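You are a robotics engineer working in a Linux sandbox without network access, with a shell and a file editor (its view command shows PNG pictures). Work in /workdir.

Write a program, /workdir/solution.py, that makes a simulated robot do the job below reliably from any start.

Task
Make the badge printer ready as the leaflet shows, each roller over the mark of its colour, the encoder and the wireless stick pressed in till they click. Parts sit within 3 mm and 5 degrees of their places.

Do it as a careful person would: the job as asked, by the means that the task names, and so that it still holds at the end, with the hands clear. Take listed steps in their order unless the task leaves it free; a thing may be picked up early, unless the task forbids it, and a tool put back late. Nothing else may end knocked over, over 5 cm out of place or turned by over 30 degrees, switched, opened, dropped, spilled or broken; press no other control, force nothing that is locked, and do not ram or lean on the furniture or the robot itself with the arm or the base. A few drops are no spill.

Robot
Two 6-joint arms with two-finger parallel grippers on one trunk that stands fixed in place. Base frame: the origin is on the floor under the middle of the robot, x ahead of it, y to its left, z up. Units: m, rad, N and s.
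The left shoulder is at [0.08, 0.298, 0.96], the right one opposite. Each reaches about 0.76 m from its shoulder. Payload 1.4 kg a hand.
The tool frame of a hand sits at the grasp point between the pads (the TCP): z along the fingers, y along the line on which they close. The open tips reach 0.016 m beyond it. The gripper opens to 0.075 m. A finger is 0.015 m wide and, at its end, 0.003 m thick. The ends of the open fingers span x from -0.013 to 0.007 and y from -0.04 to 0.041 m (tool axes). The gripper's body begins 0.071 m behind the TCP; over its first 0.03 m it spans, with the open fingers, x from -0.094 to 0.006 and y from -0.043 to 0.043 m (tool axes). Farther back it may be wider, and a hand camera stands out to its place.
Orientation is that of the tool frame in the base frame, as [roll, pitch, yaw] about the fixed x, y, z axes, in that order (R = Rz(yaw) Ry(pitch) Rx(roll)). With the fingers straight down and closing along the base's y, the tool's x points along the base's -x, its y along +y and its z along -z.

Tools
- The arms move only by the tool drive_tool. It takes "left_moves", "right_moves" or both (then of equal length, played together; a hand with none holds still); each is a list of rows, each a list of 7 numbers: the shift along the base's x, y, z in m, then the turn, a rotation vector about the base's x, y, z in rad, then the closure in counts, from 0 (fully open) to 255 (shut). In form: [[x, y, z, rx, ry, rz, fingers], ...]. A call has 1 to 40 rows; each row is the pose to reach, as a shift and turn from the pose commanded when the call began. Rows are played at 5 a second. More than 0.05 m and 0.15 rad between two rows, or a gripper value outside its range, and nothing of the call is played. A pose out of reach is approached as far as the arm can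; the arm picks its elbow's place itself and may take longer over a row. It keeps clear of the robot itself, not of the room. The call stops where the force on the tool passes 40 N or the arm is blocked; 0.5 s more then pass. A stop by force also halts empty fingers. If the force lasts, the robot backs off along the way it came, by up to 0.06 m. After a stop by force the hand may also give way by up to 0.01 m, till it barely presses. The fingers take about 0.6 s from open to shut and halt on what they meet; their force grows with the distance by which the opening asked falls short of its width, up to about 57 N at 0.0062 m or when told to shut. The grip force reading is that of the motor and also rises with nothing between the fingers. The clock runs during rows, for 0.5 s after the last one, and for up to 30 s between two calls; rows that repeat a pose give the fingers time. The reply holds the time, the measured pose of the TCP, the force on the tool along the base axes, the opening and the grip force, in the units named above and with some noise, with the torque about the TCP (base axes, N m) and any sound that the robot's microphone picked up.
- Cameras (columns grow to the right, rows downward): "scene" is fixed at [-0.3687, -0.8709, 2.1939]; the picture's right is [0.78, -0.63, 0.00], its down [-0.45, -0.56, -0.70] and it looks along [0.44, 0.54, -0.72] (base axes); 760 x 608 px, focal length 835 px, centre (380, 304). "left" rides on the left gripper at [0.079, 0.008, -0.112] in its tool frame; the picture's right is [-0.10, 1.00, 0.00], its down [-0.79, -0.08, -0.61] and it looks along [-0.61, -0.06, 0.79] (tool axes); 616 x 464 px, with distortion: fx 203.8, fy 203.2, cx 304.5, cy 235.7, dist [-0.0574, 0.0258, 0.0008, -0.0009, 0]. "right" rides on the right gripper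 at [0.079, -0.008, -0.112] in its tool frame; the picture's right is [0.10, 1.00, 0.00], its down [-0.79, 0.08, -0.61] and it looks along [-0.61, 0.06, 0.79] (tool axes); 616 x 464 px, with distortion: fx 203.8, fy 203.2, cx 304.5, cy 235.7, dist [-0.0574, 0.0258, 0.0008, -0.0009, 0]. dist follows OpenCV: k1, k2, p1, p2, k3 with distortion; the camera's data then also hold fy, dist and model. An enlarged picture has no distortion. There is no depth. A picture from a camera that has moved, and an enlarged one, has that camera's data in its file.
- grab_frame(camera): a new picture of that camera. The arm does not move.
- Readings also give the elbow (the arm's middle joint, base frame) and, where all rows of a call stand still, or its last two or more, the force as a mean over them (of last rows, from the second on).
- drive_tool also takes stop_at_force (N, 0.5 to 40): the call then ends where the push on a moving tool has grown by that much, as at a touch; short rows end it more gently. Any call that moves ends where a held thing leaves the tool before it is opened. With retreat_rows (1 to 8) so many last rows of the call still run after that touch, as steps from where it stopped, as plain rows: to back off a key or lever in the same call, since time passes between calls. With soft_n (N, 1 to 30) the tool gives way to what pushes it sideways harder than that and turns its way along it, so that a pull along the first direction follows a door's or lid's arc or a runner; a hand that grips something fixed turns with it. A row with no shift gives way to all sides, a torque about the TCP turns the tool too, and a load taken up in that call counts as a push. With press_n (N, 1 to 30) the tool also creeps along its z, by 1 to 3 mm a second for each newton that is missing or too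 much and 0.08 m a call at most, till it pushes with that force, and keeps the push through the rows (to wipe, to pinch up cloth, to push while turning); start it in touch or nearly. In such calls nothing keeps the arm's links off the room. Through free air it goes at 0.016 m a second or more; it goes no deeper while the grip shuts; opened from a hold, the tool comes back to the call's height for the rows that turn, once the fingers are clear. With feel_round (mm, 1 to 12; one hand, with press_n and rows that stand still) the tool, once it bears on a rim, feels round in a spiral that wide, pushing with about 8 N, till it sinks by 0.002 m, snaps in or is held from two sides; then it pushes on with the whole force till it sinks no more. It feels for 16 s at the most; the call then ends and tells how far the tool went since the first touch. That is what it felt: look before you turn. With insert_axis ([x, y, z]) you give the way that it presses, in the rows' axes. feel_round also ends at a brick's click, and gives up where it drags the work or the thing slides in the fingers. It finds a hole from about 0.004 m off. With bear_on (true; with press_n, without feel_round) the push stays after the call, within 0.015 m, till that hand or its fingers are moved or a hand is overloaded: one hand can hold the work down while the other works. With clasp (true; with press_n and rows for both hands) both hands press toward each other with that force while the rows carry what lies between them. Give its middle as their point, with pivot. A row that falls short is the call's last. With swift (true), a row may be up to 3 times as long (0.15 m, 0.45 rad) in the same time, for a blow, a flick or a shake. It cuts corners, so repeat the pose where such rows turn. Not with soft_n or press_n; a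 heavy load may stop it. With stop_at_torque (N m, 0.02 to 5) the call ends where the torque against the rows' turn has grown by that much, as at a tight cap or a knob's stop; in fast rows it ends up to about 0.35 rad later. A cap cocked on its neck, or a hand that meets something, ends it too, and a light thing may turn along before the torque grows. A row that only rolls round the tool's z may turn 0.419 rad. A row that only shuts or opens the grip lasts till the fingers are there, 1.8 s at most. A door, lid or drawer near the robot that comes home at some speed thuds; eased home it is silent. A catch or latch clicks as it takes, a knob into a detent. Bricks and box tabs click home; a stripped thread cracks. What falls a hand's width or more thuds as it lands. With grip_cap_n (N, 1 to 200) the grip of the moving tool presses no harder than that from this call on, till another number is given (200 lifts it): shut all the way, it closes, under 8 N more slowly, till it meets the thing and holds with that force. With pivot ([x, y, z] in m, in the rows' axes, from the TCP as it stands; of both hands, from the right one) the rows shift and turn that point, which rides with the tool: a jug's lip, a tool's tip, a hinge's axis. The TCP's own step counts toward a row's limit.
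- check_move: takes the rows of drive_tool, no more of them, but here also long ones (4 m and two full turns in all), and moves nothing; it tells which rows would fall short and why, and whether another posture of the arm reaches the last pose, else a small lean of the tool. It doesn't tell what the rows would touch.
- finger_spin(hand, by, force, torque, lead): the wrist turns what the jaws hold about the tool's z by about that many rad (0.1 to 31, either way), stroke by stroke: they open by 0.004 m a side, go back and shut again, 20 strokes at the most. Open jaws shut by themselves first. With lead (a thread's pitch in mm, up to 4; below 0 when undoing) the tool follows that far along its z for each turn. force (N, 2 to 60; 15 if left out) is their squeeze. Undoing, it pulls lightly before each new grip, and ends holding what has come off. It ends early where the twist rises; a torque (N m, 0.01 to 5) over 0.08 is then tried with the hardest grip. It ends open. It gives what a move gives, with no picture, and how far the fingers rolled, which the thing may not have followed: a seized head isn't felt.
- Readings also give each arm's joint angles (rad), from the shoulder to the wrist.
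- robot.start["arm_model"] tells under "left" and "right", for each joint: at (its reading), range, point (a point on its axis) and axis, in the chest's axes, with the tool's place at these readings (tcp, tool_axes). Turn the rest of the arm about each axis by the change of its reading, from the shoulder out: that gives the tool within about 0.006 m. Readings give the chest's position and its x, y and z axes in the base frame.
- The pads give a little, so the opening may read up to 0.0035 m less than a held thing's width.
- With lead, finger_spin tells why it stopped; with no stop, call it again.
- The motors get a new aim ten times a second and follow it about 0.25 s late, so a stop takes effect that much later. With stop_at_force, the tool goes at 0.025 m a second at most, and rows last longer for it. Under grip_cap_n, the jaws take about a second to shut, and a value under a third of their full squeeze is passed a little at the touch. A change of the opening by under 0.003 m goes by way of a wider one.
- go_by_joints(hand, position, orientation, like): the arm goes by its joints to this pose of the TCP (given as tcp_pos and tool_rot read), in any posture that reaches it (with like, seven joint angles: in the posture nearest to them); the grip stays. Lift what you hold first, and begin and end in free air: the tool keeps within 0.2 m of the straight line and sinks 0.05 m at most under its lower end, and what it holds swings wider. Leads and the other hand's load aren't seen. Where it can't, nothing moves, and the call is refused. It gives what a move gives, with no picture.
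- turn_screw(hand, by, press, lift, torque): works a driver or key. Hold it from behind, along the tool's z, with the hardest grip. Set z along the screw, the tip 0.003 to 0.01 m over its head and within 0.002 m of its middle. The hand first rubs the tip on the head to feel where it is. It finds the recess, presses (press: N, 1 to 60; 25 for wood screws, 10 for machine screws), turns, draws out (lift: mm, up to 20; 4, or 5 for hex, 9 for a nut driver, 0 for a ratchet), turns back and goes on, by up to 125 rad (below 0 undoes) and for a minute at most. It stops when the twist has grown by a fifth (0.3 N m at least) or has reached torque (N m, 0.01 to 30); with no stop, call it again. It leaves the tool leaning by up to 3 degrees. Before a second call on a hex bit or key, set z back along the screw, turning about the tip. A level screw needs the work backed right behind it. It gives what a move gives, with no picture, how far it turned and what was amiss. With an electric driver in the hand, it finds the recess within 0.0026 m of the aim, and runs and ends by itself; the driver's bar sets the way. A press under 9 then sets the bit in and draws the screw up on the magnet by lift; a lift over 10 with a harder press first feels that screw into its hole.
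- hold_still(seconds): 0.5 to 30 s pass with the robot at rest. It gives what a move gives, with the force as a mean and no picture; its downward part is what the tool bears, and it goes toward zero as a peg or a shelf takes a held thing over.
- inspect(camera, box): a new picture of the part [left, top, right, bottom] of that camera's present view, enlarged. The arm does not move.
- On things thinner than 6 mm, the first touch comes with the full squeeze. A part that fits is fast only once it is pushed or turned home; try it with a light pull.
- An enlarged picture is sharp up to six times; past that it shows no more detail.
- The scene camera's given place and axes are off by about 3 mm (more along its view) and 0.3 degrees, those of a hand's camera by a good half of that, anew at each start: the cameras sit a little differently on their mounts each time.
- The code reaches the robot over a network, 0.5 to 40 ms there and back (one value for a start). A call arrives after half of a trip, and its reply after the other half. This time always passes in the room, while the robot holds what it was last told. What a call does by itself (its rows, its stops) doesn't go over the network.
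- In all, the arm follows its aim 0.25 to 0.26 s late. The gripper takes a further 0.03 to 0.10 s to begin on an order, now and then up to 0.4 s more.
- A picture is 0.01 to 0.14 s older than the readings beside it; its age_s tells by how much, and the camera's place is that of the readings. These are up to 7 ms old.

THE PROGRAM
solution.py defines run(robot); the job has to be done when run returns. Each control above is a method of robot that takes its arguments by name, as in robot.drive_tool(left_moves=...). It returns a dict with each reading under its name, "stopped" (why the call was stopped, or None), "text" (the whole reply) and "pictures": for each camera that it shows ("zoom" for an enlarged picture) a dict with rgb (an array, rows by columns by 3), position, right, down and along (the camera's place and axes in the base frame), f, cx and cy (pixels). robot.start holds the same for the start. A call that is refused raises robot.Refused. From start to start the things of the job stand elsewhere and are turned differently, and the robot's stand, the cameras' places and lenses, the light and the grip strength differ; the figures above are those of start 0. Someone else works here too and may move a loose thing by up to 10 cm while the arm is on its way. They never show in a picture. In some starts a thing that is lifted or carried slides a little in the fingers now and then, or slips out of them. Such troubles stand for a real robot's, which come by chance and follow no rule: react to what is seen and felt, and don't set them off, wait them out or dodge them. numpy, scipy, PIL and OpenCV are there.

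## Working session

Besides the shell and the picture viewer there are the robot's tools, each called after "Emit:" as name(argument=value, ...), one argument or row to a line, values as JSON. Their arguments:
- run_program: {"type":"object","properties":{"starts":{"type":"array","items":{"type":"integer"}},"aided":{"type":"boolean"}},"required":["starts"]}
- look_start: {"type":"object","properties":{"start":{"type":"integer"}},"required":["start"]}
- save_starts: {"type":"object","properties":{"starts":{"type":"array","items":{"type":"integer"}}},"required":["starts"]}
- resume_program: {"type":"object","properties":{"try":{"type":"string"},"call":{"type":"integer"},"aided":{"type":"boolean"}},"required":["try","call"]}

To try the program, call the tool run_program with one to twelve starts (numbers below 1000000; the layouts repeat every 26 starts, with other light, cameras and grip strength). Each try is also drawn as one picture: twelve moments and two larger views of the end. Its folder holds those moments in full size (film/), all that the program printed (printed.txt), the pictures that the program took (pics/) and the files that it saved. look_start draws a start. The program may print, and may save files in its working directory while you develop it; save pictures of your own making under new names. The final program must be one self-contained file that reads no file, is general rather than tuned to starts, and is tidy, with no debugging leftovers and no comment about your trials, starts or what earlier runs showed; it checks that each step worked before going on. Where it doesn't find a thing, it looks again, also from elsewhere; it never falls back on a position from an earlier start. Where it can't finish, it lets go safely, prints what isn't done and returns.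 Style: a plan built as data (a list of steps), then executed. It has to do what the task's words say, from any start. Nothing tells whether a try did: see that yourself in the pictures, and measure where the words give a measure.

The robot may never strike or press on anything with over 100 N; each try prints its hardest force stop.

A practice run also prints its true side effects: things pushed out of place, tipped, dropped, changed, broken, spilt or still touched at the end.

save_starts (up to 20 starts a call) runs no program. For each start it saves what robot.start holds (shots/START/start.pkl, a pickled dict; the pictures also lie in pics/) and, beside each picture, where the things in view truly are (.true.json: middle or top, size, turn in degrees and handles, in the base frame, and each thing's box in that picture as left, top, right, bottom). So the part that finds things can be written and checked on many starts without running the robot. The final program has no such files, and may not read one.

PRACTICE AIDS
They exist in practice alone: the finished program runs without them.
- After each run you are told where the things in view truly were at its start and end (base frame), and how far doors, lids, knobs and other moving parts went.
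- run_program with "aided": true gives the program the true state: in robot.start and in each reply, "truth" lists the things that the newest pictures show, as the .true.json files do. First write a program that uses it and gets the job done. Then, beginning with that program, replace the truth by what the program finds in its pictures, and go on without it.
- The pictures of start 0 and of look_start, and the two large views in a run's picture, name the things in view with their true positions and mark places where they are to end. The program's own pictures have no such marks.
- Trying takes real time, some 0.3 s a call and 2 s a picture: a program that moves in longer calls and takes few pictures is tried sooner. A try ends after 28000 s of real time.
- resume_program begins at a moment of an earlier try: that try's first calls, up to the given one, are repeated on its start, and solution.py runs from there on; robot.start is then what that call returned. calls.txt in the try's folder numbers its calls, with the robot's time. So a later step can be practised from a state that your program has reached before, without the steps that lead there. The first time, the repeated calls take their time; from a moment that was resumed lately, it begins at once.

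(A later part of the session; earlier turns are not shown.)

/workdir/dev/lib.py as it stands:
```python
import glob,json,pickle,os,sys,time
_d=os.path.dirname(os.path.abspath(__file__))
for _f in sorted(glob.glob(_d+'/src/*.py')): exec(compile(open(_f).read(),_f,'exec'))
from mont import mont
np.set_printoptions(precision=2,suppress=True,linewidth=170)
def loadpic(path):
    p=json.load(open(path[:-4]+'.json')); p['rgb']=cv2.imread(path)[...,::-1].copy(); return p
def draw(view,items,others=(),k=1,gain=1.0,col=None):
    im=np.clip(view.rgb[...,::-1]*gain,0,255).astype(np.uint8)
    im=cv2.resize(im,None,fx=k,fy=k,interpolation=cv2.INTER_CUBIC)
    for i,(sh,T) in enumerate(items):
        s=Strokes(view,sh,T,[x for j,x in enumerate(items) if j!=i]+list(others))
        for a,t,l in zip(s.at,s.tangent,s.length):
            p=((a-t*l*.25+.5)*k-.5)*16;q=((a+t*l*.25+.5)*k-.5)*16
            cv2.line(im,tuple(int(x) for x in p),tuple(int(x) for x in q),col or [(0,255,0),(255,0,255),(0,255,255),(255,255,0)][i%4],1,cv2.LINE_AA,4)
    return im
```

View /workdir/runs/031_start21/film.png

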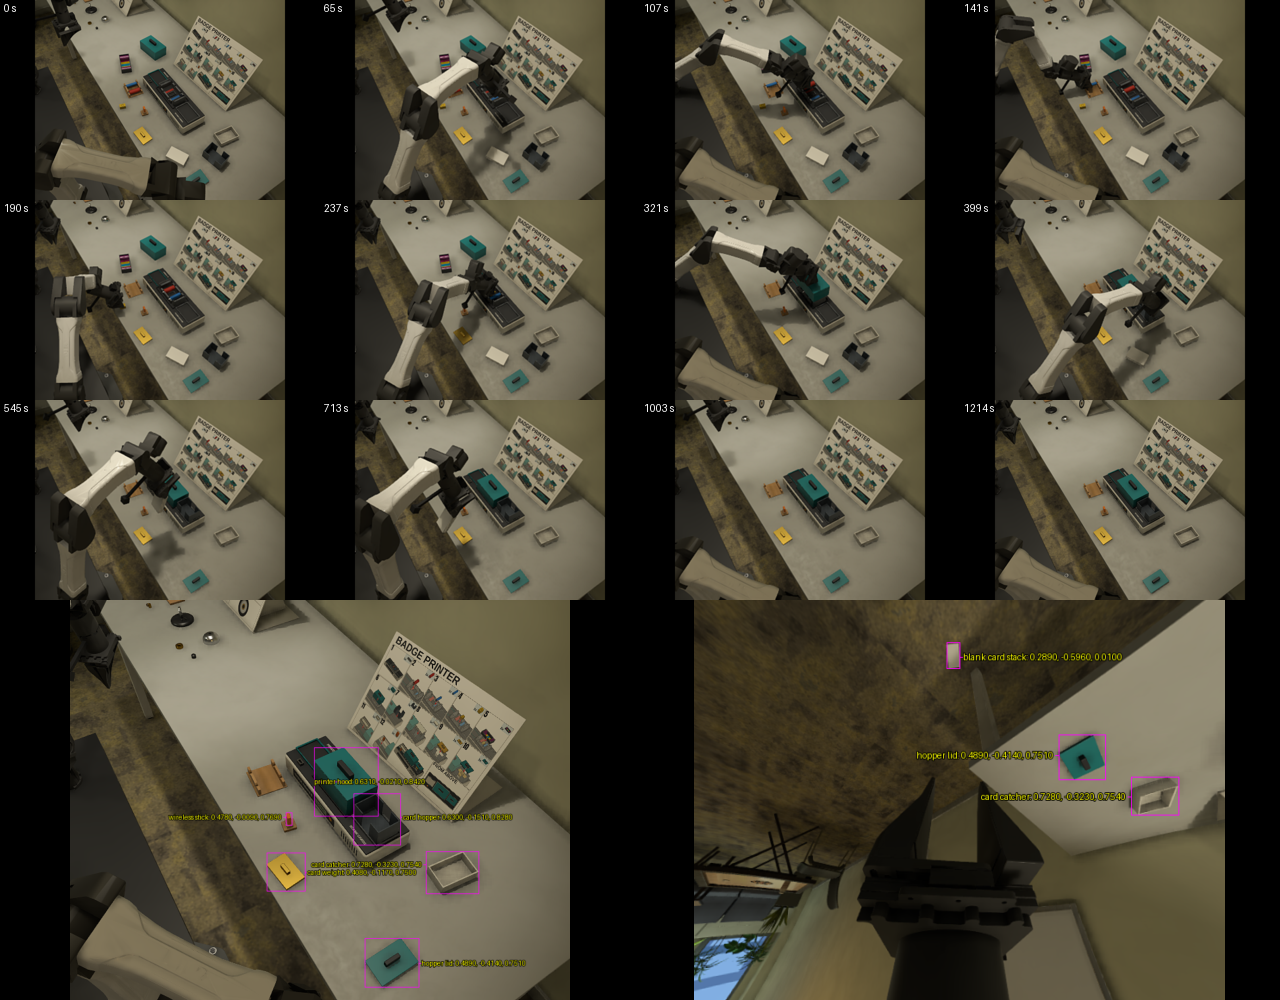

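```bash
cd /workdir/runs; sed -n 379,412p 031_start21/log.txt | cut -c1-200; echo; sed -n 400,470p 031_start23/log.txt | cut -c1-220; cat ../dev/rv.py
```

```text
PLAN card stack right cost9.0 w54 gap 72 tilt40u q[ 22  50  91  36  40 -98] -> tilt50d q[ -6  32 112  -8 -21 -18] to [530.3 -284.4 783.0] STAND c188 34.1s
  r p28 dq[10.6 -12.5 52.3 -11.4 33.4 -108.0] miss[0.0 0.1 0.1 0.2 -0.4 0.6] mm[-1.9 0.1 -2.0] gap72.6 t441 c190 
    pic70 card stack q0.92 n60 d[-0.9 -2.1 -3.0 0.1 0.1 -0.2] sd[1.8 1.7 1.3 0.3 0.3 0.4]
  r p8 dq[-0.4 5.8 0.3 -6.4 0.2 -0.8] miss[0.2 0.3 -0.1 0.1 -0.2 0.1] mm[-0.9 1.1 -2.3] gap72.6 t444 c192 
    pic71 card stack q0.93 n71 d[-0.5 -0.4 -0.7 0.0 0.0 -0.1] sd[0.8 0.9 0.7 0.3 0.3 0.2]
  r p8 dq[-0.2 3.2 -0.3 -3.1 0.2 0.1] miss[0.0 -0.1 -0.1 -0.7 -0.1 -0.1] mm[3.0 1.6 0.8] gap72.6 t446 c194 
  r p5 dq[0.0 0.0 0.0 1.1 0.0 0.0] miss[-0.0 -0.0 0.1 0.2 -0.1 0.0] mm[-1.0 -0.5 -0.3] gap72.6 t448 c195 
  fingers 0.0 -> 53.6
  r p8 dq[-0.0 -5.7 0.3 5.3 -0.0 -0.1] miss[0.1 0.3 -0.0 0.2 0.1 0.1] mm[-1.1 -0.1 -1.6] gap53.6 t454 c197 
    pic72 card stack q0.91 n48 d[-0.1 -0.8 -0.7 -1.1 -0.3 0.1] sd[0.9 1.6 1.5 2.0 1.2 1.2]
    pic72 card stack q0.91 n48 d[-0.1 -0.8 -0.8 -1.3 -0.2 0.1] sd[0.9 4.4 4.0 7.0 1.2 1.2]
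    pic72 card stack q0.91 n48 d[-0.0 -0.8 -0.7 -1.3 -0.5 0.2] sd[2.0 7.7 7.0 12.0 5.0 5.0]
RELEASE cost0.8 gap62 dropNone at[530.3 -284.4 -67.5] wanted [530.3 -284.4 -67.5]
  r p28 dq[-27.8 -17.0 21.0 -46.8 -61.0 80.6] miss[-0.1 0.2 0.1 0.3 0.7 -0.1] mm[-2.3 -2.3 -3.7] gap53.6 t464 c200 
    pic73 ? q0.73 n146 d[-2.3 0.2 -0.7 -0.4 0.1 0.2] sd[2.1 2.1 2.1 0.3 0.3 0.3]
    pic74 card stack q0.82 n43 d[0.0 -0.0 0.0 -0.1 0.0 -0.1] sd[0.2 0.3 0.3 0.5 0.3 0.3]
    pic74 card stack q0.82 n43 d[0.0 0.0 0.1 -0.3 0.0 -0.1] sd[0.9 4.5 4.0 7.0 1.2 1.2]
    pic74 card stack q0.82 n43 d[0.0 0.0 0.1 -0.2 0.0 -0.1] sd[2.1 7.8 7.0 12.0 5.0 5.0]
  r p8 dq[0.1 2.3 0.8 -3.6 -0.6 -0.3] miss[-0.0 0.1 0.0 0.6 0.5 -0.1] mm[-2.2 -1.3 -2.5] gap53.6 t466 c203 
  r p4 dq[0.3 1.9 -0.4 -1.5 0.2 0.2] miss[-0.0 0.1 0.1 -0.4 0.1 0.0] mm[0.2 -0.5 -0.3] gap53.6 t468 c204 
  fingers 62.6 -> 62.8
  r p8 dq[-0.0 -7.2 -1.4 8.6 -0.0 -0.0] miss[-0.0 -0.3 -0.1 -0.4 0.0 -0.0] mm[2.6 -0.5 3.7] gap62.8 t473 c206 
    pic75 card stack q0.66 n51 d[1.8 -3.4 1.7 -0.0 -1.7 0.1] sd[5.2 1.1 5.7 0.3 4.0 0.3]
PLAN card stack right cost5.3 w20 gap 38 tilt50u q[ 24  60  69  57  50 -84] -> tilt90d q[ 30  66  85 -58  70  92] to [635.5 -141.1 832.0]  c207 33.0s
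  r p28 dq[29.7 22.6 -43.0 72.1 70.6 -66.2] miss[0.0 0.6 -0.2 0.4 -2.4 0.8] mm[-3.3 2.2 -10.0] gap53.4 t511 c209 
    pic76 card stack q0.06 n3 d[-0.3 0.1 -2.0 0.1 -0.2 0.0] sd[2.0 1.3 1.6 0.3 0.9 0.3]
    pic76 card stack q0.08 n4 d[-7.8 0.2 -4.0 0.3 -0.1 -0.3] sd[4.2 3.8 4.0 0.7 1.1 0.7]
    pic77 card stack q0.09 n1 d[-0.3 0.1 -0.9 0.0 -0.1 0.0] sd[2.0 1.3 1.6 0.3 0.9 0.3]
    pic77 card stack q0.10 n1 d[-0.1 -0.3 -1.1 0.0 -0.1 -0.0] sd[4.2 3.8 4.0 0.7 1.1 0.7]
SAY card stack: it is not where it was
  l p28 dq[-33.2 17.7 -42.1 0.8 9.5 15.7] miss[-0.0 0.2 0.2 0.1 -0.1 0.0] mm[-0.5 -0.3 -3.2] gap0.0 t515 c212 
  r p28 dq[-1.7 -25.5 -16.0 3.8 -34.6 103.2] miss[-0.0 0.1 0.7 0.2 -0.6 -0.3] mm[-2.7 0.1 -4.8] gap53.4 t523 c214 
    pic78 ? q0.60 n157 d[-0.5 -1.5 0.5 0.0 -0.1 -0.1] sd[2.7 2.5 2.5 0.3 0.3 0.3]
    pic80 ? q0.32 n73 d[-0.2 0.4 0.3 0.1 0.0 -0.0] sd[2.1 2.5 1.6 0.3 0.3 0.3]

PLAN card stack right cost8.8 w54 gap 72 tilt40d q[50 47 79 54 39 84] -> tilt50u q[ 16  56  77  56 -51  78] to [384.5 -14.5 783.0] STAND c214 32.3s
  r p28 dq[44.3 -8.5 32.7 -2.5 37.7 80.6] miss[0.3 0.1 -0.1 0.1 -0.5 -0.3] mm[-2.6 2.1 -1.1] gap71.8 t482 c215 
    pic83 card stack q0.76 n70 d[-2.1 -2.2 -2.3 0.1 0.2 -0.1] sd[1.3 1.6 1.2 0.3 0.3 0.4]
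  r p8 dq[-0.7 3.7 2.9 -7.0 0.5 -0.1] miss[0.0 0.1 0.2 -0.2 -0.2 0.1] mm[-0.8 -0.2 -1.3] gap71.8 t485 c217 
    pic84 card stack q0.66 n72 d[-0.5 0.0 -0.6 -0.0 0.1 0.1] sd[0.7 1.0 0.7 0.2 0.2 0.2]
  r p8 dq[-0.0 2.6 0.5 -3.1 0.2 -0.1] miss[0.0 -0.0 -0.1 0.4 -0.1 0.2] mm[-0.8 -0.4 0.2] gap71.8 t487 c219 
  fingers 0.0 -> 53.7
  r p8 dq[0.0 -4.3 -1.5 5.8 0.0 0.0] miss[-0.0 0.5 -0.3 0.3 -0.0 -0.0] mm[-0.4 -0.8 -2.1] gap53.7 t493 c221 
    pic85 card stack q0.59 n60 d[-0.0 -1.0 -0.4 -0.3 -0.2 0.0] sd[0.9 1.6 1.5 2.0 1.2 1.2]
    pic85 card stack q0.56 n57 d[-0.0 -1.0 -0.4 -0.3 -0.2 0.0] sd[0.9 4.4 4.0 7.0 1.2 1.2]
    pic85 card stack q0.54 n54 d[-0.0 -1.1 -0.4 -0.3 -0.2 0.0] sd[2.0 7.7 7.0 12.0 5.0 5.0]
RELEASE cost0.5 gap62 dropNone at[384.5 -14.5 22.5] wanted [384.5 -14.5 22.5]
  r p28 dq[-33.9 9.2 -0.2 -0.4 -89.9 -4.8] miss[-0.0 0.0 0.5 -0.4 1.4 -0.1] mm[-1.7 -2.6 -5.8] gap53.7 t501 c223 
    pic86 ? q0.66 n61 d[-1.5 2.4 -0.6 0.3 0.2 -0.0] sd[1.3 1.8 1.5 0.3 0.3 0.3]
    pic87 card stack q0.82 n82 d[-0.0 -0.2 0.1 0.3 0.2 0.0] sd[0.2 0.3 0.3 0.5 0.3 0.3]
    pic87 card stack q0.82 n83 d[0.0 -0.2 0.1 0.3 0.2 0.1] sd[0.9 4.4 4.0 7.0 1.2 1.2]
    pic87 card stack q0.82 n83 d[0.0 -0.2 0.1 0.3 0.2 0.1] sd[2.0 7.8 7.0 12.0 5.0 5.0]
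  r p8 dq[0.1 2.4 -0.6 -2.0 -1.8 0.3] miss[0.1 -0.2 -0.2 -0.0 0.9 -0.0] mm[1.3 -0.1 -0.8] gap53.7 t503 c226 
  r p4 dq[0.1 1.2 0.3 -1.5 -0.0 0.1] miss[-0.1 -0.2 0.2 -0.2 -0.0 0.3] mm[0.5 -0.5 0.7] gap53.7 t505 c227 
  fingers 62.7 -> 62.6
  r p8 dq[0.0 -5.8 0.2 5.6 -0.0 0.0] miss[-0.0 -0.3 -0.5 0.3 0.0 -0.1] mm[2.5 0.6 3.5] gap62.6 t510 c229 
    pic88 card stack q0.75 n63 d[0.7 -2.8 0.6 0.1 0.5 -0.3] sd[4.7 1.1 4.7 0.3 4.0 0.3]
PLAN card stack left cost5.3 w20 gap 38 tilt50u q[-70  57  75  48 -51  89] -> tilt90d q[-53  79  52 -43 -13  91] to [588.1 -195.1 831.8]  c230 33.5s
  r p28 dq[-66.0 -49.4 22.9 6.8 50.6 -78.9] miss[0.3 -0.2 -0.1 0.0 0.2 0.1] mm[0.7 0.2 1.0] gap62.6 t546 c231 
  l p28 dq[-119.7 44.1 -26.9 -5.1 -50.8 88.6] miss[0.2 0.1 -0.2 -0.4 0.6 -0.1] mm[0.8 -1.3 -1.6] gap38.1 t558 c233 
    pic89 card stack q0.78 n41 d[-1.0 -0.1 0.0 0.0 0.1 -0.2] sd[2.4 1.8 2.2 0.4 0.4 0.5]
  l p8 dq[-0.2 4.0 1.6 -4.8 -0.5 -0.2] miss[0.2 0.1 -0.1 -0.0 0.5 -0.2] mm[0.5 0.5 -1.9] gap38.1 t560 c235 
    pic90 card stack q0.77 n47 d[0.3 0.2 -0.1 0.1 0.1 -0.1] sd[1.0 0.9 0.7 0.3 0.3 0.3]
  l p8 dq[-0.2 8.9 0.1 -8.9 -0.4 0.1] miss[0.0 -0.3 0.3 -0.7 0.4 0.4] mm[0.3 -1.2 0.2] gap38.1 t564 c237 
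  l p5 dq[0.0 0.0 0.0 0.5 0.0 0.0] miss[0.0 0.0 0.0 0.0 -0.1 0.1] mm[0.1 0.2 0.2] gap38.1 t565 c238 
  fingers 0.0 -> 19.7
  l p8 dq[0.0 -5.1 0.4 4.7 -0.0 0.0] miss[0.1 0.5 0.1 0.5 0.0 0.1] mm[-0.7 3.0 -3.5] gap19.7 t571 c240 
    pic91 card stack q0.78 n49 d[0.3 0.8 -0.0 -0.4 -0.0 -0.3] sd[1.5 1.7 0.9 1.2 1.2 2.0]
    pic91 card stack q0.78 n49 d[0.3 0.8 -0.0 -0.4 -0.0 -0.3] sd[4.1 4.7 0.9 1.2 1.2 7.0]
    pic91 card stack q0.78 n49 d[0.3 0.8 0.0 -0.4 -0.0 -0.3] sd[7.1 8.2 2.3 5.0 5.0 12.0]
RELEASE cost4.2 gap28 drop0.03 at[588.2 -195.1 0.7] wanted [588.1 -195.1 0.7]
  l p28 dq[17.0 19.3 -19.4 -92.2 36.5 1.9] miss[-0.0 0.1 0.2 0.8 -0.3 0.2] mm[-0.4 1.2 -5.5] gap19.7 t581 c243 REL[0.5 -1.6 68.2 0.8 -1.7 -179.7]
    pic92 card stack q0.38 n18 d[-0.1 -0.3 0.1 0.1 -0.0 -0.1] sd[0.3 0.4 0.2 0.3 0.3 0.5]
    pic92 card stack q0.61 n36 d[3.1 -4.2 0.1 -0.8 -0.2 -2.2] sd[4.1 4.7 0.9 1.2 1.2 7.0]
    pic92 card stack q0.66 n35 d[4.1 -14.2 0.1 -0.8 -0.1 -6.0] sd[7.2 8.2 2.4 5.0 5.0 12.0]
    pic92 ? q0.60 n94 d[0.9 -1.7 6.1 -0.6 -0.3 0.2] sd[1.9 2.0 1.7 0.3 0.3 0.3]
    pic92 hopper q0.58 n23 d[-0.1 -0.3 0.5 0.1 -0.1 -0.0] sd[0.4 0.5 0.4 0.2 0.2 0.2]
  l p8 dq[-0.7 1.8 -1.2 -1.6 -2.8 -0.2] miss[0.1 -0.0 0.2 0.4 -0.1 -0.1] mm[0.9 2.0 -3.3] gap19.7 t584 c245 REL[-0.8 -2.2 51.6 0.7 -0.7 -179.7]
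    pic93 card stack q0.64 n27 d[-0.0 -0.0 -0.0 0.0 0.0 -0.0] sd[0.3 0.4 0.2 0.3 0.3 0.5]
    pic93 card stack q0.63 n27 d[-0.3 0.2 0.0 -0.0 0.0 -0.2] sd[4.0 4.9 0.9 1.2 1.2 7.0]
    pic93 card stack q0.68 n27 d[4.3 -3.3 -0.0 -0.1 0.0 2.6] sd[7.1 8.6 2.5 5.0 5.0 12.0]
    pic93 ? q0.62 n93 d[-1.0 -1.7 1.1 -0.0 0.0 -0.3] sd[0.9 1.1 0.8 0.2 0.2 0.2]
    pic93 hopper q0.56 n17 d[0.2 0.1 -0.0 -0.0 -0.0 -0.1] sd[0.3 0.4 0.3 0.2 0.2 0.2]
  l p5 dq[0.0 0.0 0.0 -1.4 1.3 -0.5] miss[-0.0 0.0 -0.1 0.4 0.2 -0.2] mm[-0.3 -0.9 -1.5] gap19.7 t586 c247 REL[-0.6 1.9 54.4 -0.4 -1.5 179.1]
  l p5 dq[0.0 0.0 0.0 -0.4 -0.3 0.0] miss[-0.1 -0.1 -0.0 0.0 -0.2 0.0] mm[-0.1 -0.1 1.0] gap19.7 t587 c248 REL[-0.9 0.9 57.1 0.1 -2.0 179.5]
  l p5 dq[0.0 0.0 0.0 0.3 0.0 0.0] miss[0.0 -0.0 -0.0 -0.3 0.1 -0.0] mm[0.4 0.1 1.5] gap19.7 t589 c249 REL[-1.3 0.8 57.5 0.1 -2.1 179.5]
    pic94 card stack q0.48 n28 d[0.0 -0.1 0.1 0.1 -0.2 -0.1] sd[0.3 0.4 0.2 0.3 0.3 0.5]
    pic94 card stack q0.66 n37 d[4.5 -3.5 -0.0 -0.0 0.0 2.7] sd[4.0 4.9 0.9 1.2 1.2 7.0]
    pic94 card stack q0.67 n37 d[4.5 -3.6 -0.0 -0.1 0.1 2.7] sd[7.1 8.6 2.5 5.0 5.0 12.0]
    pic94 ? q0.63 n99 d[0.3 -0.7 1.4 -0.1 -0.1 -0.1] sd[1.1 1.4 0.9 0.2 0.2 0.2]
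    pic94 hopper q0.66 n19 d[0.0 -0.0 0.0 0.0 -0.0 -0.0] sd[0.3 0.4 0.3 0.2 0.1 0.2]
  l p5 dq[0.0 0.0 2.8 -4.1 1.0 2.3] miss[0.0 0.0 -0.3 -0.1 0.1 -0.0] mm[0.8 -0.6 2.6] gap19.7 t592 c251 REL[-0.8 1.5 57.6 -3.7 1.3 -178.8]
  l p5 dq[0.0 0.2 0.0 0.0 0.0 0.0] miss[-0.0 0.2 0.1 -0.0 0.0 -0.0] mm[-0.3 0.4 -2.4] gap19.7 t594 c252 REL[-0.2 0.7 52.2 -3.3 0.8 -178.8]
  l p5 dq[0.0 0.0 0.0 -0.3 0.0 0.0] miss[-0.0 -0.1 0.0 0.3 -0.0 0.0] mm[-0.2 -0.2 -0.9] gap19.7 t595 c253 REL[0.1 0.9 52.7 -3.3 0.8 -178.8]
    pic95 card stack q0.69 n27 d[-0.0 0.0 -0.0 -0.0 0.0 0.1] sd[0.3 0.4 0.2 0.3 0.3 0.5]
    pic95 card stack q0.70 n28 d[0.2 -0.1 -0.0 -0.0 0.0 0.2] sd[4.0 5.2 1.0 1.2 1.2 7.0]
    pic95 card stack q0.69 n27 d[0.2 -0.2 -0.0 -0.0 0.0 0.2] sd[7.1 9.1 2.8 5.0 5.0 12.0]
    pic95 ? q0.58 n89 d[0.7 -0.4 1.0 -0.2 -0.2 -0.1] sd[1.1 1.4 1.0 0.2 0.2 0.2]
    pic95 hopper q0.59 n20 d[0.1 0.0 0.0 0.0 -0.0 -0.0] sd[0.3 0.4 0.3 0.2 0.2 0.2]
  l p5 dq[0.5 -1.7 1.6 0.7 1.8 -1.0] miss[-0.1 -0.1 -0.1 -0.3 -0.1 0.0] mm[-0.5 -1.0 2.6] gap19.7 t598 c255 REL[0.0 1.8 57.8 -1.9 1.4 -180.0]
  l p5 dq[0.0 0.0 0.0 0.8 -0.3 0.0] miss[-0.0 -0.1 0.1 -0.5 -0.3 -0.1] mm[0.1 0.8 2.1] gap19.7 t599 c256 REL[-0.5 -0.2 56.4 -1.5 1.1 -179.4]
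  l p5 dq[0.0 -0.4 0.0 1.4 0.2 0.0] miss[0.0 -0.1 -0.1 0.1 0.1 0.1] mm[0.2 -0.5 1.2] gap19.7 t601 c257 REL[-0.7 1.3 56.1 -0.7 -0.3 -179.7]
    pic96 card stack q0.61 n35 d[-0.0 0.0 -0.0 -0.0 0.1 -0.1] sd[0.3 0.4 0.2 0.3 0.3 0.5]
    pic96 card stack q0.63 n35 d[-0.2 0.3 -0.0 -0.0 0.2 -0.2] sd[4.0 5.2 1.0 1.2 1.2 7.0]
    pic96 card stack q0.62 n35 d[-0.2 0.3 -0.0 -0.0 0.2 -0.2] sd[7.1 9.1 2.8 5.0 5.0 12.0]
    pic96 ? q0.62 n99 d[0.6 0.3 1.0 0.0 0.0 0.0] sd[1.1 1.4 0.9 0.2 0.2 0.2]
# review of a run: python rv.py RUN pic[:name] ...
from lib import *
def shapes():
    pr=make_printer(); ps=make_parts(pr); S={t.name:t.shape for t in [pr,make_leaflet()]+ps+make_holders({p.name:p for p in ps})}; S['body']=HAND_BODY
    for g in range(77): S[g]=fingers(g)
    return S
SH=shapes()
def rundir(r): return '/workdir/runs/'+r if os.path.isdir('/workdir/runs/'+r) else sorted(glob.glob('/workdir/runs/%s*'%r))[0]
def load(r):
    d=rundir(r); L=pickle.load(open(d+'/log.pkl','rb')); L['pics']=sorted(glob.glob(d+'/pics/*_zoom.png'),key=lambda p:int(os.path.basename(p).split('_')[0])); return L
def view_of(L,f): return View(loadpic(L['pics'][f['n']-1]),f['cam'],f.get('grey'))
def others_of(f): return [(SH[n],T) for n,T in f['others'] if n in SH]
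if __name__=='__main__':
    L=load(sys.argv[1]); ims=[]
    for a in sys.argv[2:]:
        n=int(a.rstrip('r')); fs=[f for f in L['fits'] if f['n']==n]
        if not fs or a.endswith('r'): ims.append(cv2.imread(L['pics'][n-1])); continue
        v=view_of(L,fs[0]); im=np.clip(v.rgb[...,::-1]*(200/np.percentile(v.rgb,97)),0,255).astype(np.uint8).copy()
        fs=list({f['name']:f for f in fs[::-1] if f['name'] in SH}.values())
        for i,f in enumerate(fs):
            s=Strokes(View(loadpic(L['pics'][n-1]),f['cam'],f.get('grey')),SH[f['name']],f['pose'],others_of(f))
            for p,t,l in zip(s.at,s.tangent,s.length):
                cv2.line(im,tuple(int(x) for x in (p-t*l*.25)*16),tuple(int(x) for x in (p+t*l*.25)*16),[(0,255,0),(255,0,255),(0,255,255),(255,255,0)][i%4],1,cv2.LINE_AA,4)
        cv2.putText(im,a,(4,16),0,.6,(255,255,255),2); ims.append(im)
    ims=[cv2.resize(i,(616,462)) for i in ims]
    while len(ims)%2 and len(ims)>1: ims.append(ims[0]*0)
    cv2.imwrite('ov.png',np.vstack([np.hstack(ims[i:i+2]) for i in range(0,len(ims),2)]))
```

```bash
cd /workdir/dev; python rv.py 031_start23 91 92 93 94 96 99; sed -n 470,520p ../runs/031_start23/log.txt | cut -c1-200
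```

```text
    pic96 ? q0.62 n99 d[0.6 0.3 1.0 0.0 0.0 0.0] sd[1.1 1.4 0.9 0.2 0.2 0.2]
    pic96 hopper q0.58 n19 d[-0.0 -0.0 0.0 0.0 -0.0 -0.0] sd[0.3 0.4 0.3 0.2 0.1 0.2]
  l p5 dq[0.0 0.0 0.0 0.0 -0.3 0.0] miss[-0.0 0.0 -0.1 0.0 -0.2 -0.0] mm[0.2 0.2 0.2] gap19.7 t603 c259 REL[-0.5 0.6 55.4 -0.5 -0.2 -179.4]
  l p5 dq[0.0 0.0 0.0 0.0 0.0 -0.5] miss[0.0 -0.1 0.0 0.1 0.0 0.2] mm[0.3 0.3 0.5] gap19.7 t604 c260 REL[-0.8 0.4 55.4 -0.1 0.2 -179.3]
  l p5 dq[0.0 0.0 0.0 0.0 0.2 0.2] miss[-0.1 0.0 -0.1 -0.0 0.2 -0.0] mm[-0.6 -1.1 0.2] gap19.7 t606 c261 REL[0.1 2.2 55.8 -0.3 0.1 -179.7]
    pic97 card stack q0.59 n34 d[-0.0 -0.0 -0.0 -0.0 0.1 -0.1] sd[0.3 0.4 0.2 0.3 0.3 0.5]
    pic97 card stack q0.65 n36 d[1.4 0.3 -0.0 0.1 -0.1 5.4] sd[4.0 5.2 1.0 1.2 1.2 7.0]
    pic97 card stack q0.59 n33 d[2.4 -3.2 -0.0 0.0 -0.2 -2.7] sd[7.1 9.1 2.8 5.0 5.0 12.0]
    pic97 ? q0.63 n98 d[-0.2 -0.3 0.5 -0.0 0.0 0.1] sd[1.0 1.4 0.9 0.2 0.2 0.2]
    pic97 hopper q0.66 n22 d[-0.0 -0.0 0.0 0.0 -0.0 0.0] sd[0.3 0.4 0.3 0.2 0.1 0.2]
  l p4 dq[0.0 0.8 0.0 0.0 0.0 0.0] miss[0.1 -0.3 0.0 -0.4 0.2 0.1] mm[0.6 -0.3 4.7] gap19.7 t609 c263 REL[0.2 1.1 50.1 -0.0 -0.3 -180.0]
  l p4 dq[0.1 1.4 -0.6 -0.8 0.1 0.0] miss[-0.1 -0.2 -0.3 -1.0 -0.1 0.1] mm[-0.0 -1.6 8.3] gap19.7 t611 c264 REL[-0.1 1.8 50.2 1.5 -1.5 180.0]
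  l p8 push5 dq[-0.0 0.3 -0.2 -0.1 -0.0 0.0] miss[-0.0 0.1 -0.2 -0.6 -0.1 0.3] mm[-0.0 -0.2 2.3] gap19.7 t614 c265 REL[-0.1 2.0 51.0 -2.4 1.9 -179.9]
  l p4 dq[0.1 1.3 -0.2 -1.0 0.1 -0.0] miss[-0.1 -0.2 -0.4 -0.9 -0.1 0.1] mm[0.3 -1.8 9.3] gap19.7 t617 c266 REL[-0.3 2.1 52.1 -4.0 3.7 -179.9]
    pic98 card stack q0.68 n26 d[0.0 0.0 0.1 0.0 -0.1 0.2] sd[0.3 0.4 0.2 0.3 0.3 0.5]
    pic98 card stack q0.70 n26 d[0.9 -2.5 -0.0 0.1 -0.2 0.1] sd[4.0 5.2 1.0 1.2 1.2 7.0]
    pic98 card stack q0.66 n28 d[-2.3 8.4 0.1 0.2 -0.3 15.0] sd[7.1 9.1 2.8 5.0 5.0 12.0]
    pic98 ? q0.56 n77 d[-0.1 0.6 0.9 0.2 0.1 0.0] sd[1.1 1.5 1.0 0.2 0.2 0.2]
    pic98 hopper q0.58 n19 d[0.0 -0.0 0.0 0.0 -0.0 -0.0] sd[0.3 0.4 0.3 0.2 0.2 0.2]
  l p8 dq[0.0 -1.3 0.8 0.5 0.0 -0.0] miss[0.0 -0.5 0.1 0.1 0.0 0.1] mm[0.3 -0.3 4.2] gap19.7 t619 c268 REL[-0.6 2.7 63.4 -4.5 4.1 -179.7]
  l p8 dq[0.2 -2.2 2.1 4.0 0.5 -0.7] miss[-0.1 0.1 -0.3 -0.1 -0.1 -0.0] mm[-0.3 -1.0 0.7] gap19.7 t621 c269 REL[0.3 0.6 56.0 -0.2 0.3 -180.0]
    pic99 card stack q0.65 n36 d[-0.0 -0.0 0.0 0.0 -0.0 -0.0] sd[0.3 0.4 0.2 0.3 0.3 0.5]
    pic99 card stack q0.65 n36 d[0.1 -0.2 0.0 0.0 -0.0 -0.1] sd[4.0 5.2 1.0 1.2 1.2 7.0]
    pic99 card stack q0.65 n36 d[0.2 -0.3 0.1 -0.0 0.0 -0.0] sd[7.1 9.1 2.8 5.0 5.0 12.0]
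    pic99 ? q0.63 n100 d[1.1 -0.1 0.4 -0.2 -0.1 0.0] sd[1.0 1.3 0.9 0.2 0.2 0.2]
    pic99 hopper q0.65 n21 d[-0.1 -0.1 0.1 0.0 -0.0 -0.0] sd[0.3 0.4 0.3 0.2 0.1 0.2]
  l p5 dq[0.0 0.0 -0.6 1.0 -0.5 0.0] miss[-0.1 -0.0 -0.2 0.0 -0.4 0.1] mm[0.3 -0.1 1.8] gap19.7 t623 c271 REL[-0.7 0.4 57.4 -0.1 -0.3 -179.2]
  l p5 dq[0.0 0.0 0.0 0.3 0.0 -0.6] miss[-0.0 -0.0 -0.1 -0.2 -0.0 0.2] mm[0.2 -0.1 1.6] gap19.7 t625 c272 REL[-0.8 0.6 57.4 0.3 0.2 -179.2]
  l p5 dq[0.0 0.0 0.0 0.3 0.0 -0.2] miss[0.0 0.1 -0.1 0.5 0.1 -0.1] mm[0.1 -0.2 -2.0] gap19.7 t626 c273 REL[-0.8 0.7 53.8 1.3 -0.3 -179.2]
    pic100 card stack q0.67 n30 d[0.0 0.0 -0.0 -0.0 -0.0 0.0] sd[0.3 0.4 0.2 0.3 0.3 0.5]
    pic100 card stack q0.66 n30 d[0.0 0.0 -0.0 -0.0 -0.1 0.0] sd[4.0 5.2 1.0 1.2 1.2 7.0]
    pic100 card stack q0.65 n29 d[0.1 -0.0 -0.0 -0.0 -0.1 0.0] sd[7.1 9.1 2.8 5.0 5.0 12.0]
    pic100 ? q0.62 n97 d[-0.2 -0.9 0.3 -0.0 -0.0 -0.1] sd[1.0 1.4 0.9 0.2 0.2 0.2]
    pic100 hopper q0.64 n20 d[-0.0 -0.0 -0.0 0.0 -0.0 -0.0] sd[0.3 0.4 0.3 0.2 0.1 0.2]
  l p5 dq[0.0 0.8 0.0 -2.5 0.4 1.0] miss[0.0 0.2 0.1 0.2 -0.0 0.0] mm[-0.2 0.7 -4.0] gap19.7 t629 c275 REL[-0.0 -0.4 51.0 -0.7 -0.2 -179.5]
  l p5 dq[0.0 -0.4 0.0 0.0 0.0 -0.6] miss[-0.0 0.3 -0.1 0.2 -0.0 0.1] mm[-0.3 -0.2 -2.7] gap19.7 t630 c276 REL[-0.0 0.4 52.2 -0.3 0.5 -179.5]
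  l p5 dq[0.0 0.0 0.0 -0.4 0.0 0.6] miss[-0.0 -0.0 0.1 -0.0 0.1 -0.3] mm[-0.3 -0.0 -0.6] gap19.7 t632 c277 REL[0.2 0.5 54.0 -1.0 0.5 -179.6]
    pic101 card stack q0.63 n27 d[-0.0 -0.0 -0.0 -0.0 -0.0 0.0] sd[0.3 0.4 0.2 0.3 0.3 0.5]
    pic101 card stack q0.63 n27 d[-0.0 -0.0 -0.0 -0.0 -0.0 0.1] sd[4.0 5.2 1.0 1.2 1.2 7.0]
    pic101 card stack q0.62 n27 d[2.9 -3.7 -0.1 0.0 -0.1 -3.5] sd[7.1 9.1 2.8 5.0 5.0 12.0]
    pic101 ? q0.60 n91 d[0.1 -0.5 0.8 -0.1 -0.1 -0.0] sd[1.0 1.4 0.9 0.2 0.2 0.2]
    pic101 hopper q0.58 n20 d[0.0 -0.0 -0.1 -0.0 -0.0 -0.0] sd[0.3 0.4 0.3 0.2 0.1 0.2]
  l p5 dq[0.0 -0.4 0.0 0.7 0.0 0.3] miss[-0.0 0.1 -0.0 -0.5 -0.0 -0.1] mm[-0.1 -0.1 1.7] gap19.7 t634 c279 REL[-0.3 0.7 57.0 -1.3 0.4 -179.5]
  l p5 dq[0.0 0.0 0.0 0.5 0.0 0.2] miss[0.0 -0.0 0.0 -0.0 0.0 0.2] mm[0.1 0.2 0.2] gap19.7 t636 c280 REL[-0.4 0.3 55.2 -1.2 -0.7 -179.5]
  l p5 dq[0.0 0.0 0.0 0.0 0.0 -0.5] miss[0.0 -0.0 -0.0 0.0 0.0 0.1] mm[0.4 0.2 0.3] gap19.7 t637 c281 REL[-0.7 0.1 55.0 -0.8 -0.2 -179.5]
    pic102 card stack q0.66 n30 d[0.0 -0.0 0.0 -0.0 -0.0 -0.1] sd[0.3 0.4 0.2 0.3 0.3 0.5]
    pic102 card stack q0.58 n31 d[-3.4 -6.2 -0.1 0.0 -0.1 -6.5] sd[4.0 5.2 1.0 1.2 1.2 7.0]
    pic102 card stack q0.65 n29 d[-0.0 0.0 0.0 -0.0 -0.0 -0.1] sd[7.1 9.1 2.8 5.0 5.0 12.0]
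    pic102 ? q0.61 n98 d[0.3 0.3 0.5 0.0 -0.0 0.0] sd[1.0 1.4 0.9 0.2 0.2 0.2]
    pic102 hopper q0.62 n20 d[-0.1 -0.1 -0.0 -0.0 -0.0 -0.0] sd[0.3 0.4 0.3 0.2 0.1 0.1]
  l p4 dq[0.0 0.8 0.0 0.0 0.0 0.0] miss[-0.0 -0.4 -0.0 -0.1 -0.1 -0.1] mm[0.1 -0.8 4.8] gap19.7 t640 c283 REL[0.3 0.0 50.1 -0.4 -0.4 -179.6]
```

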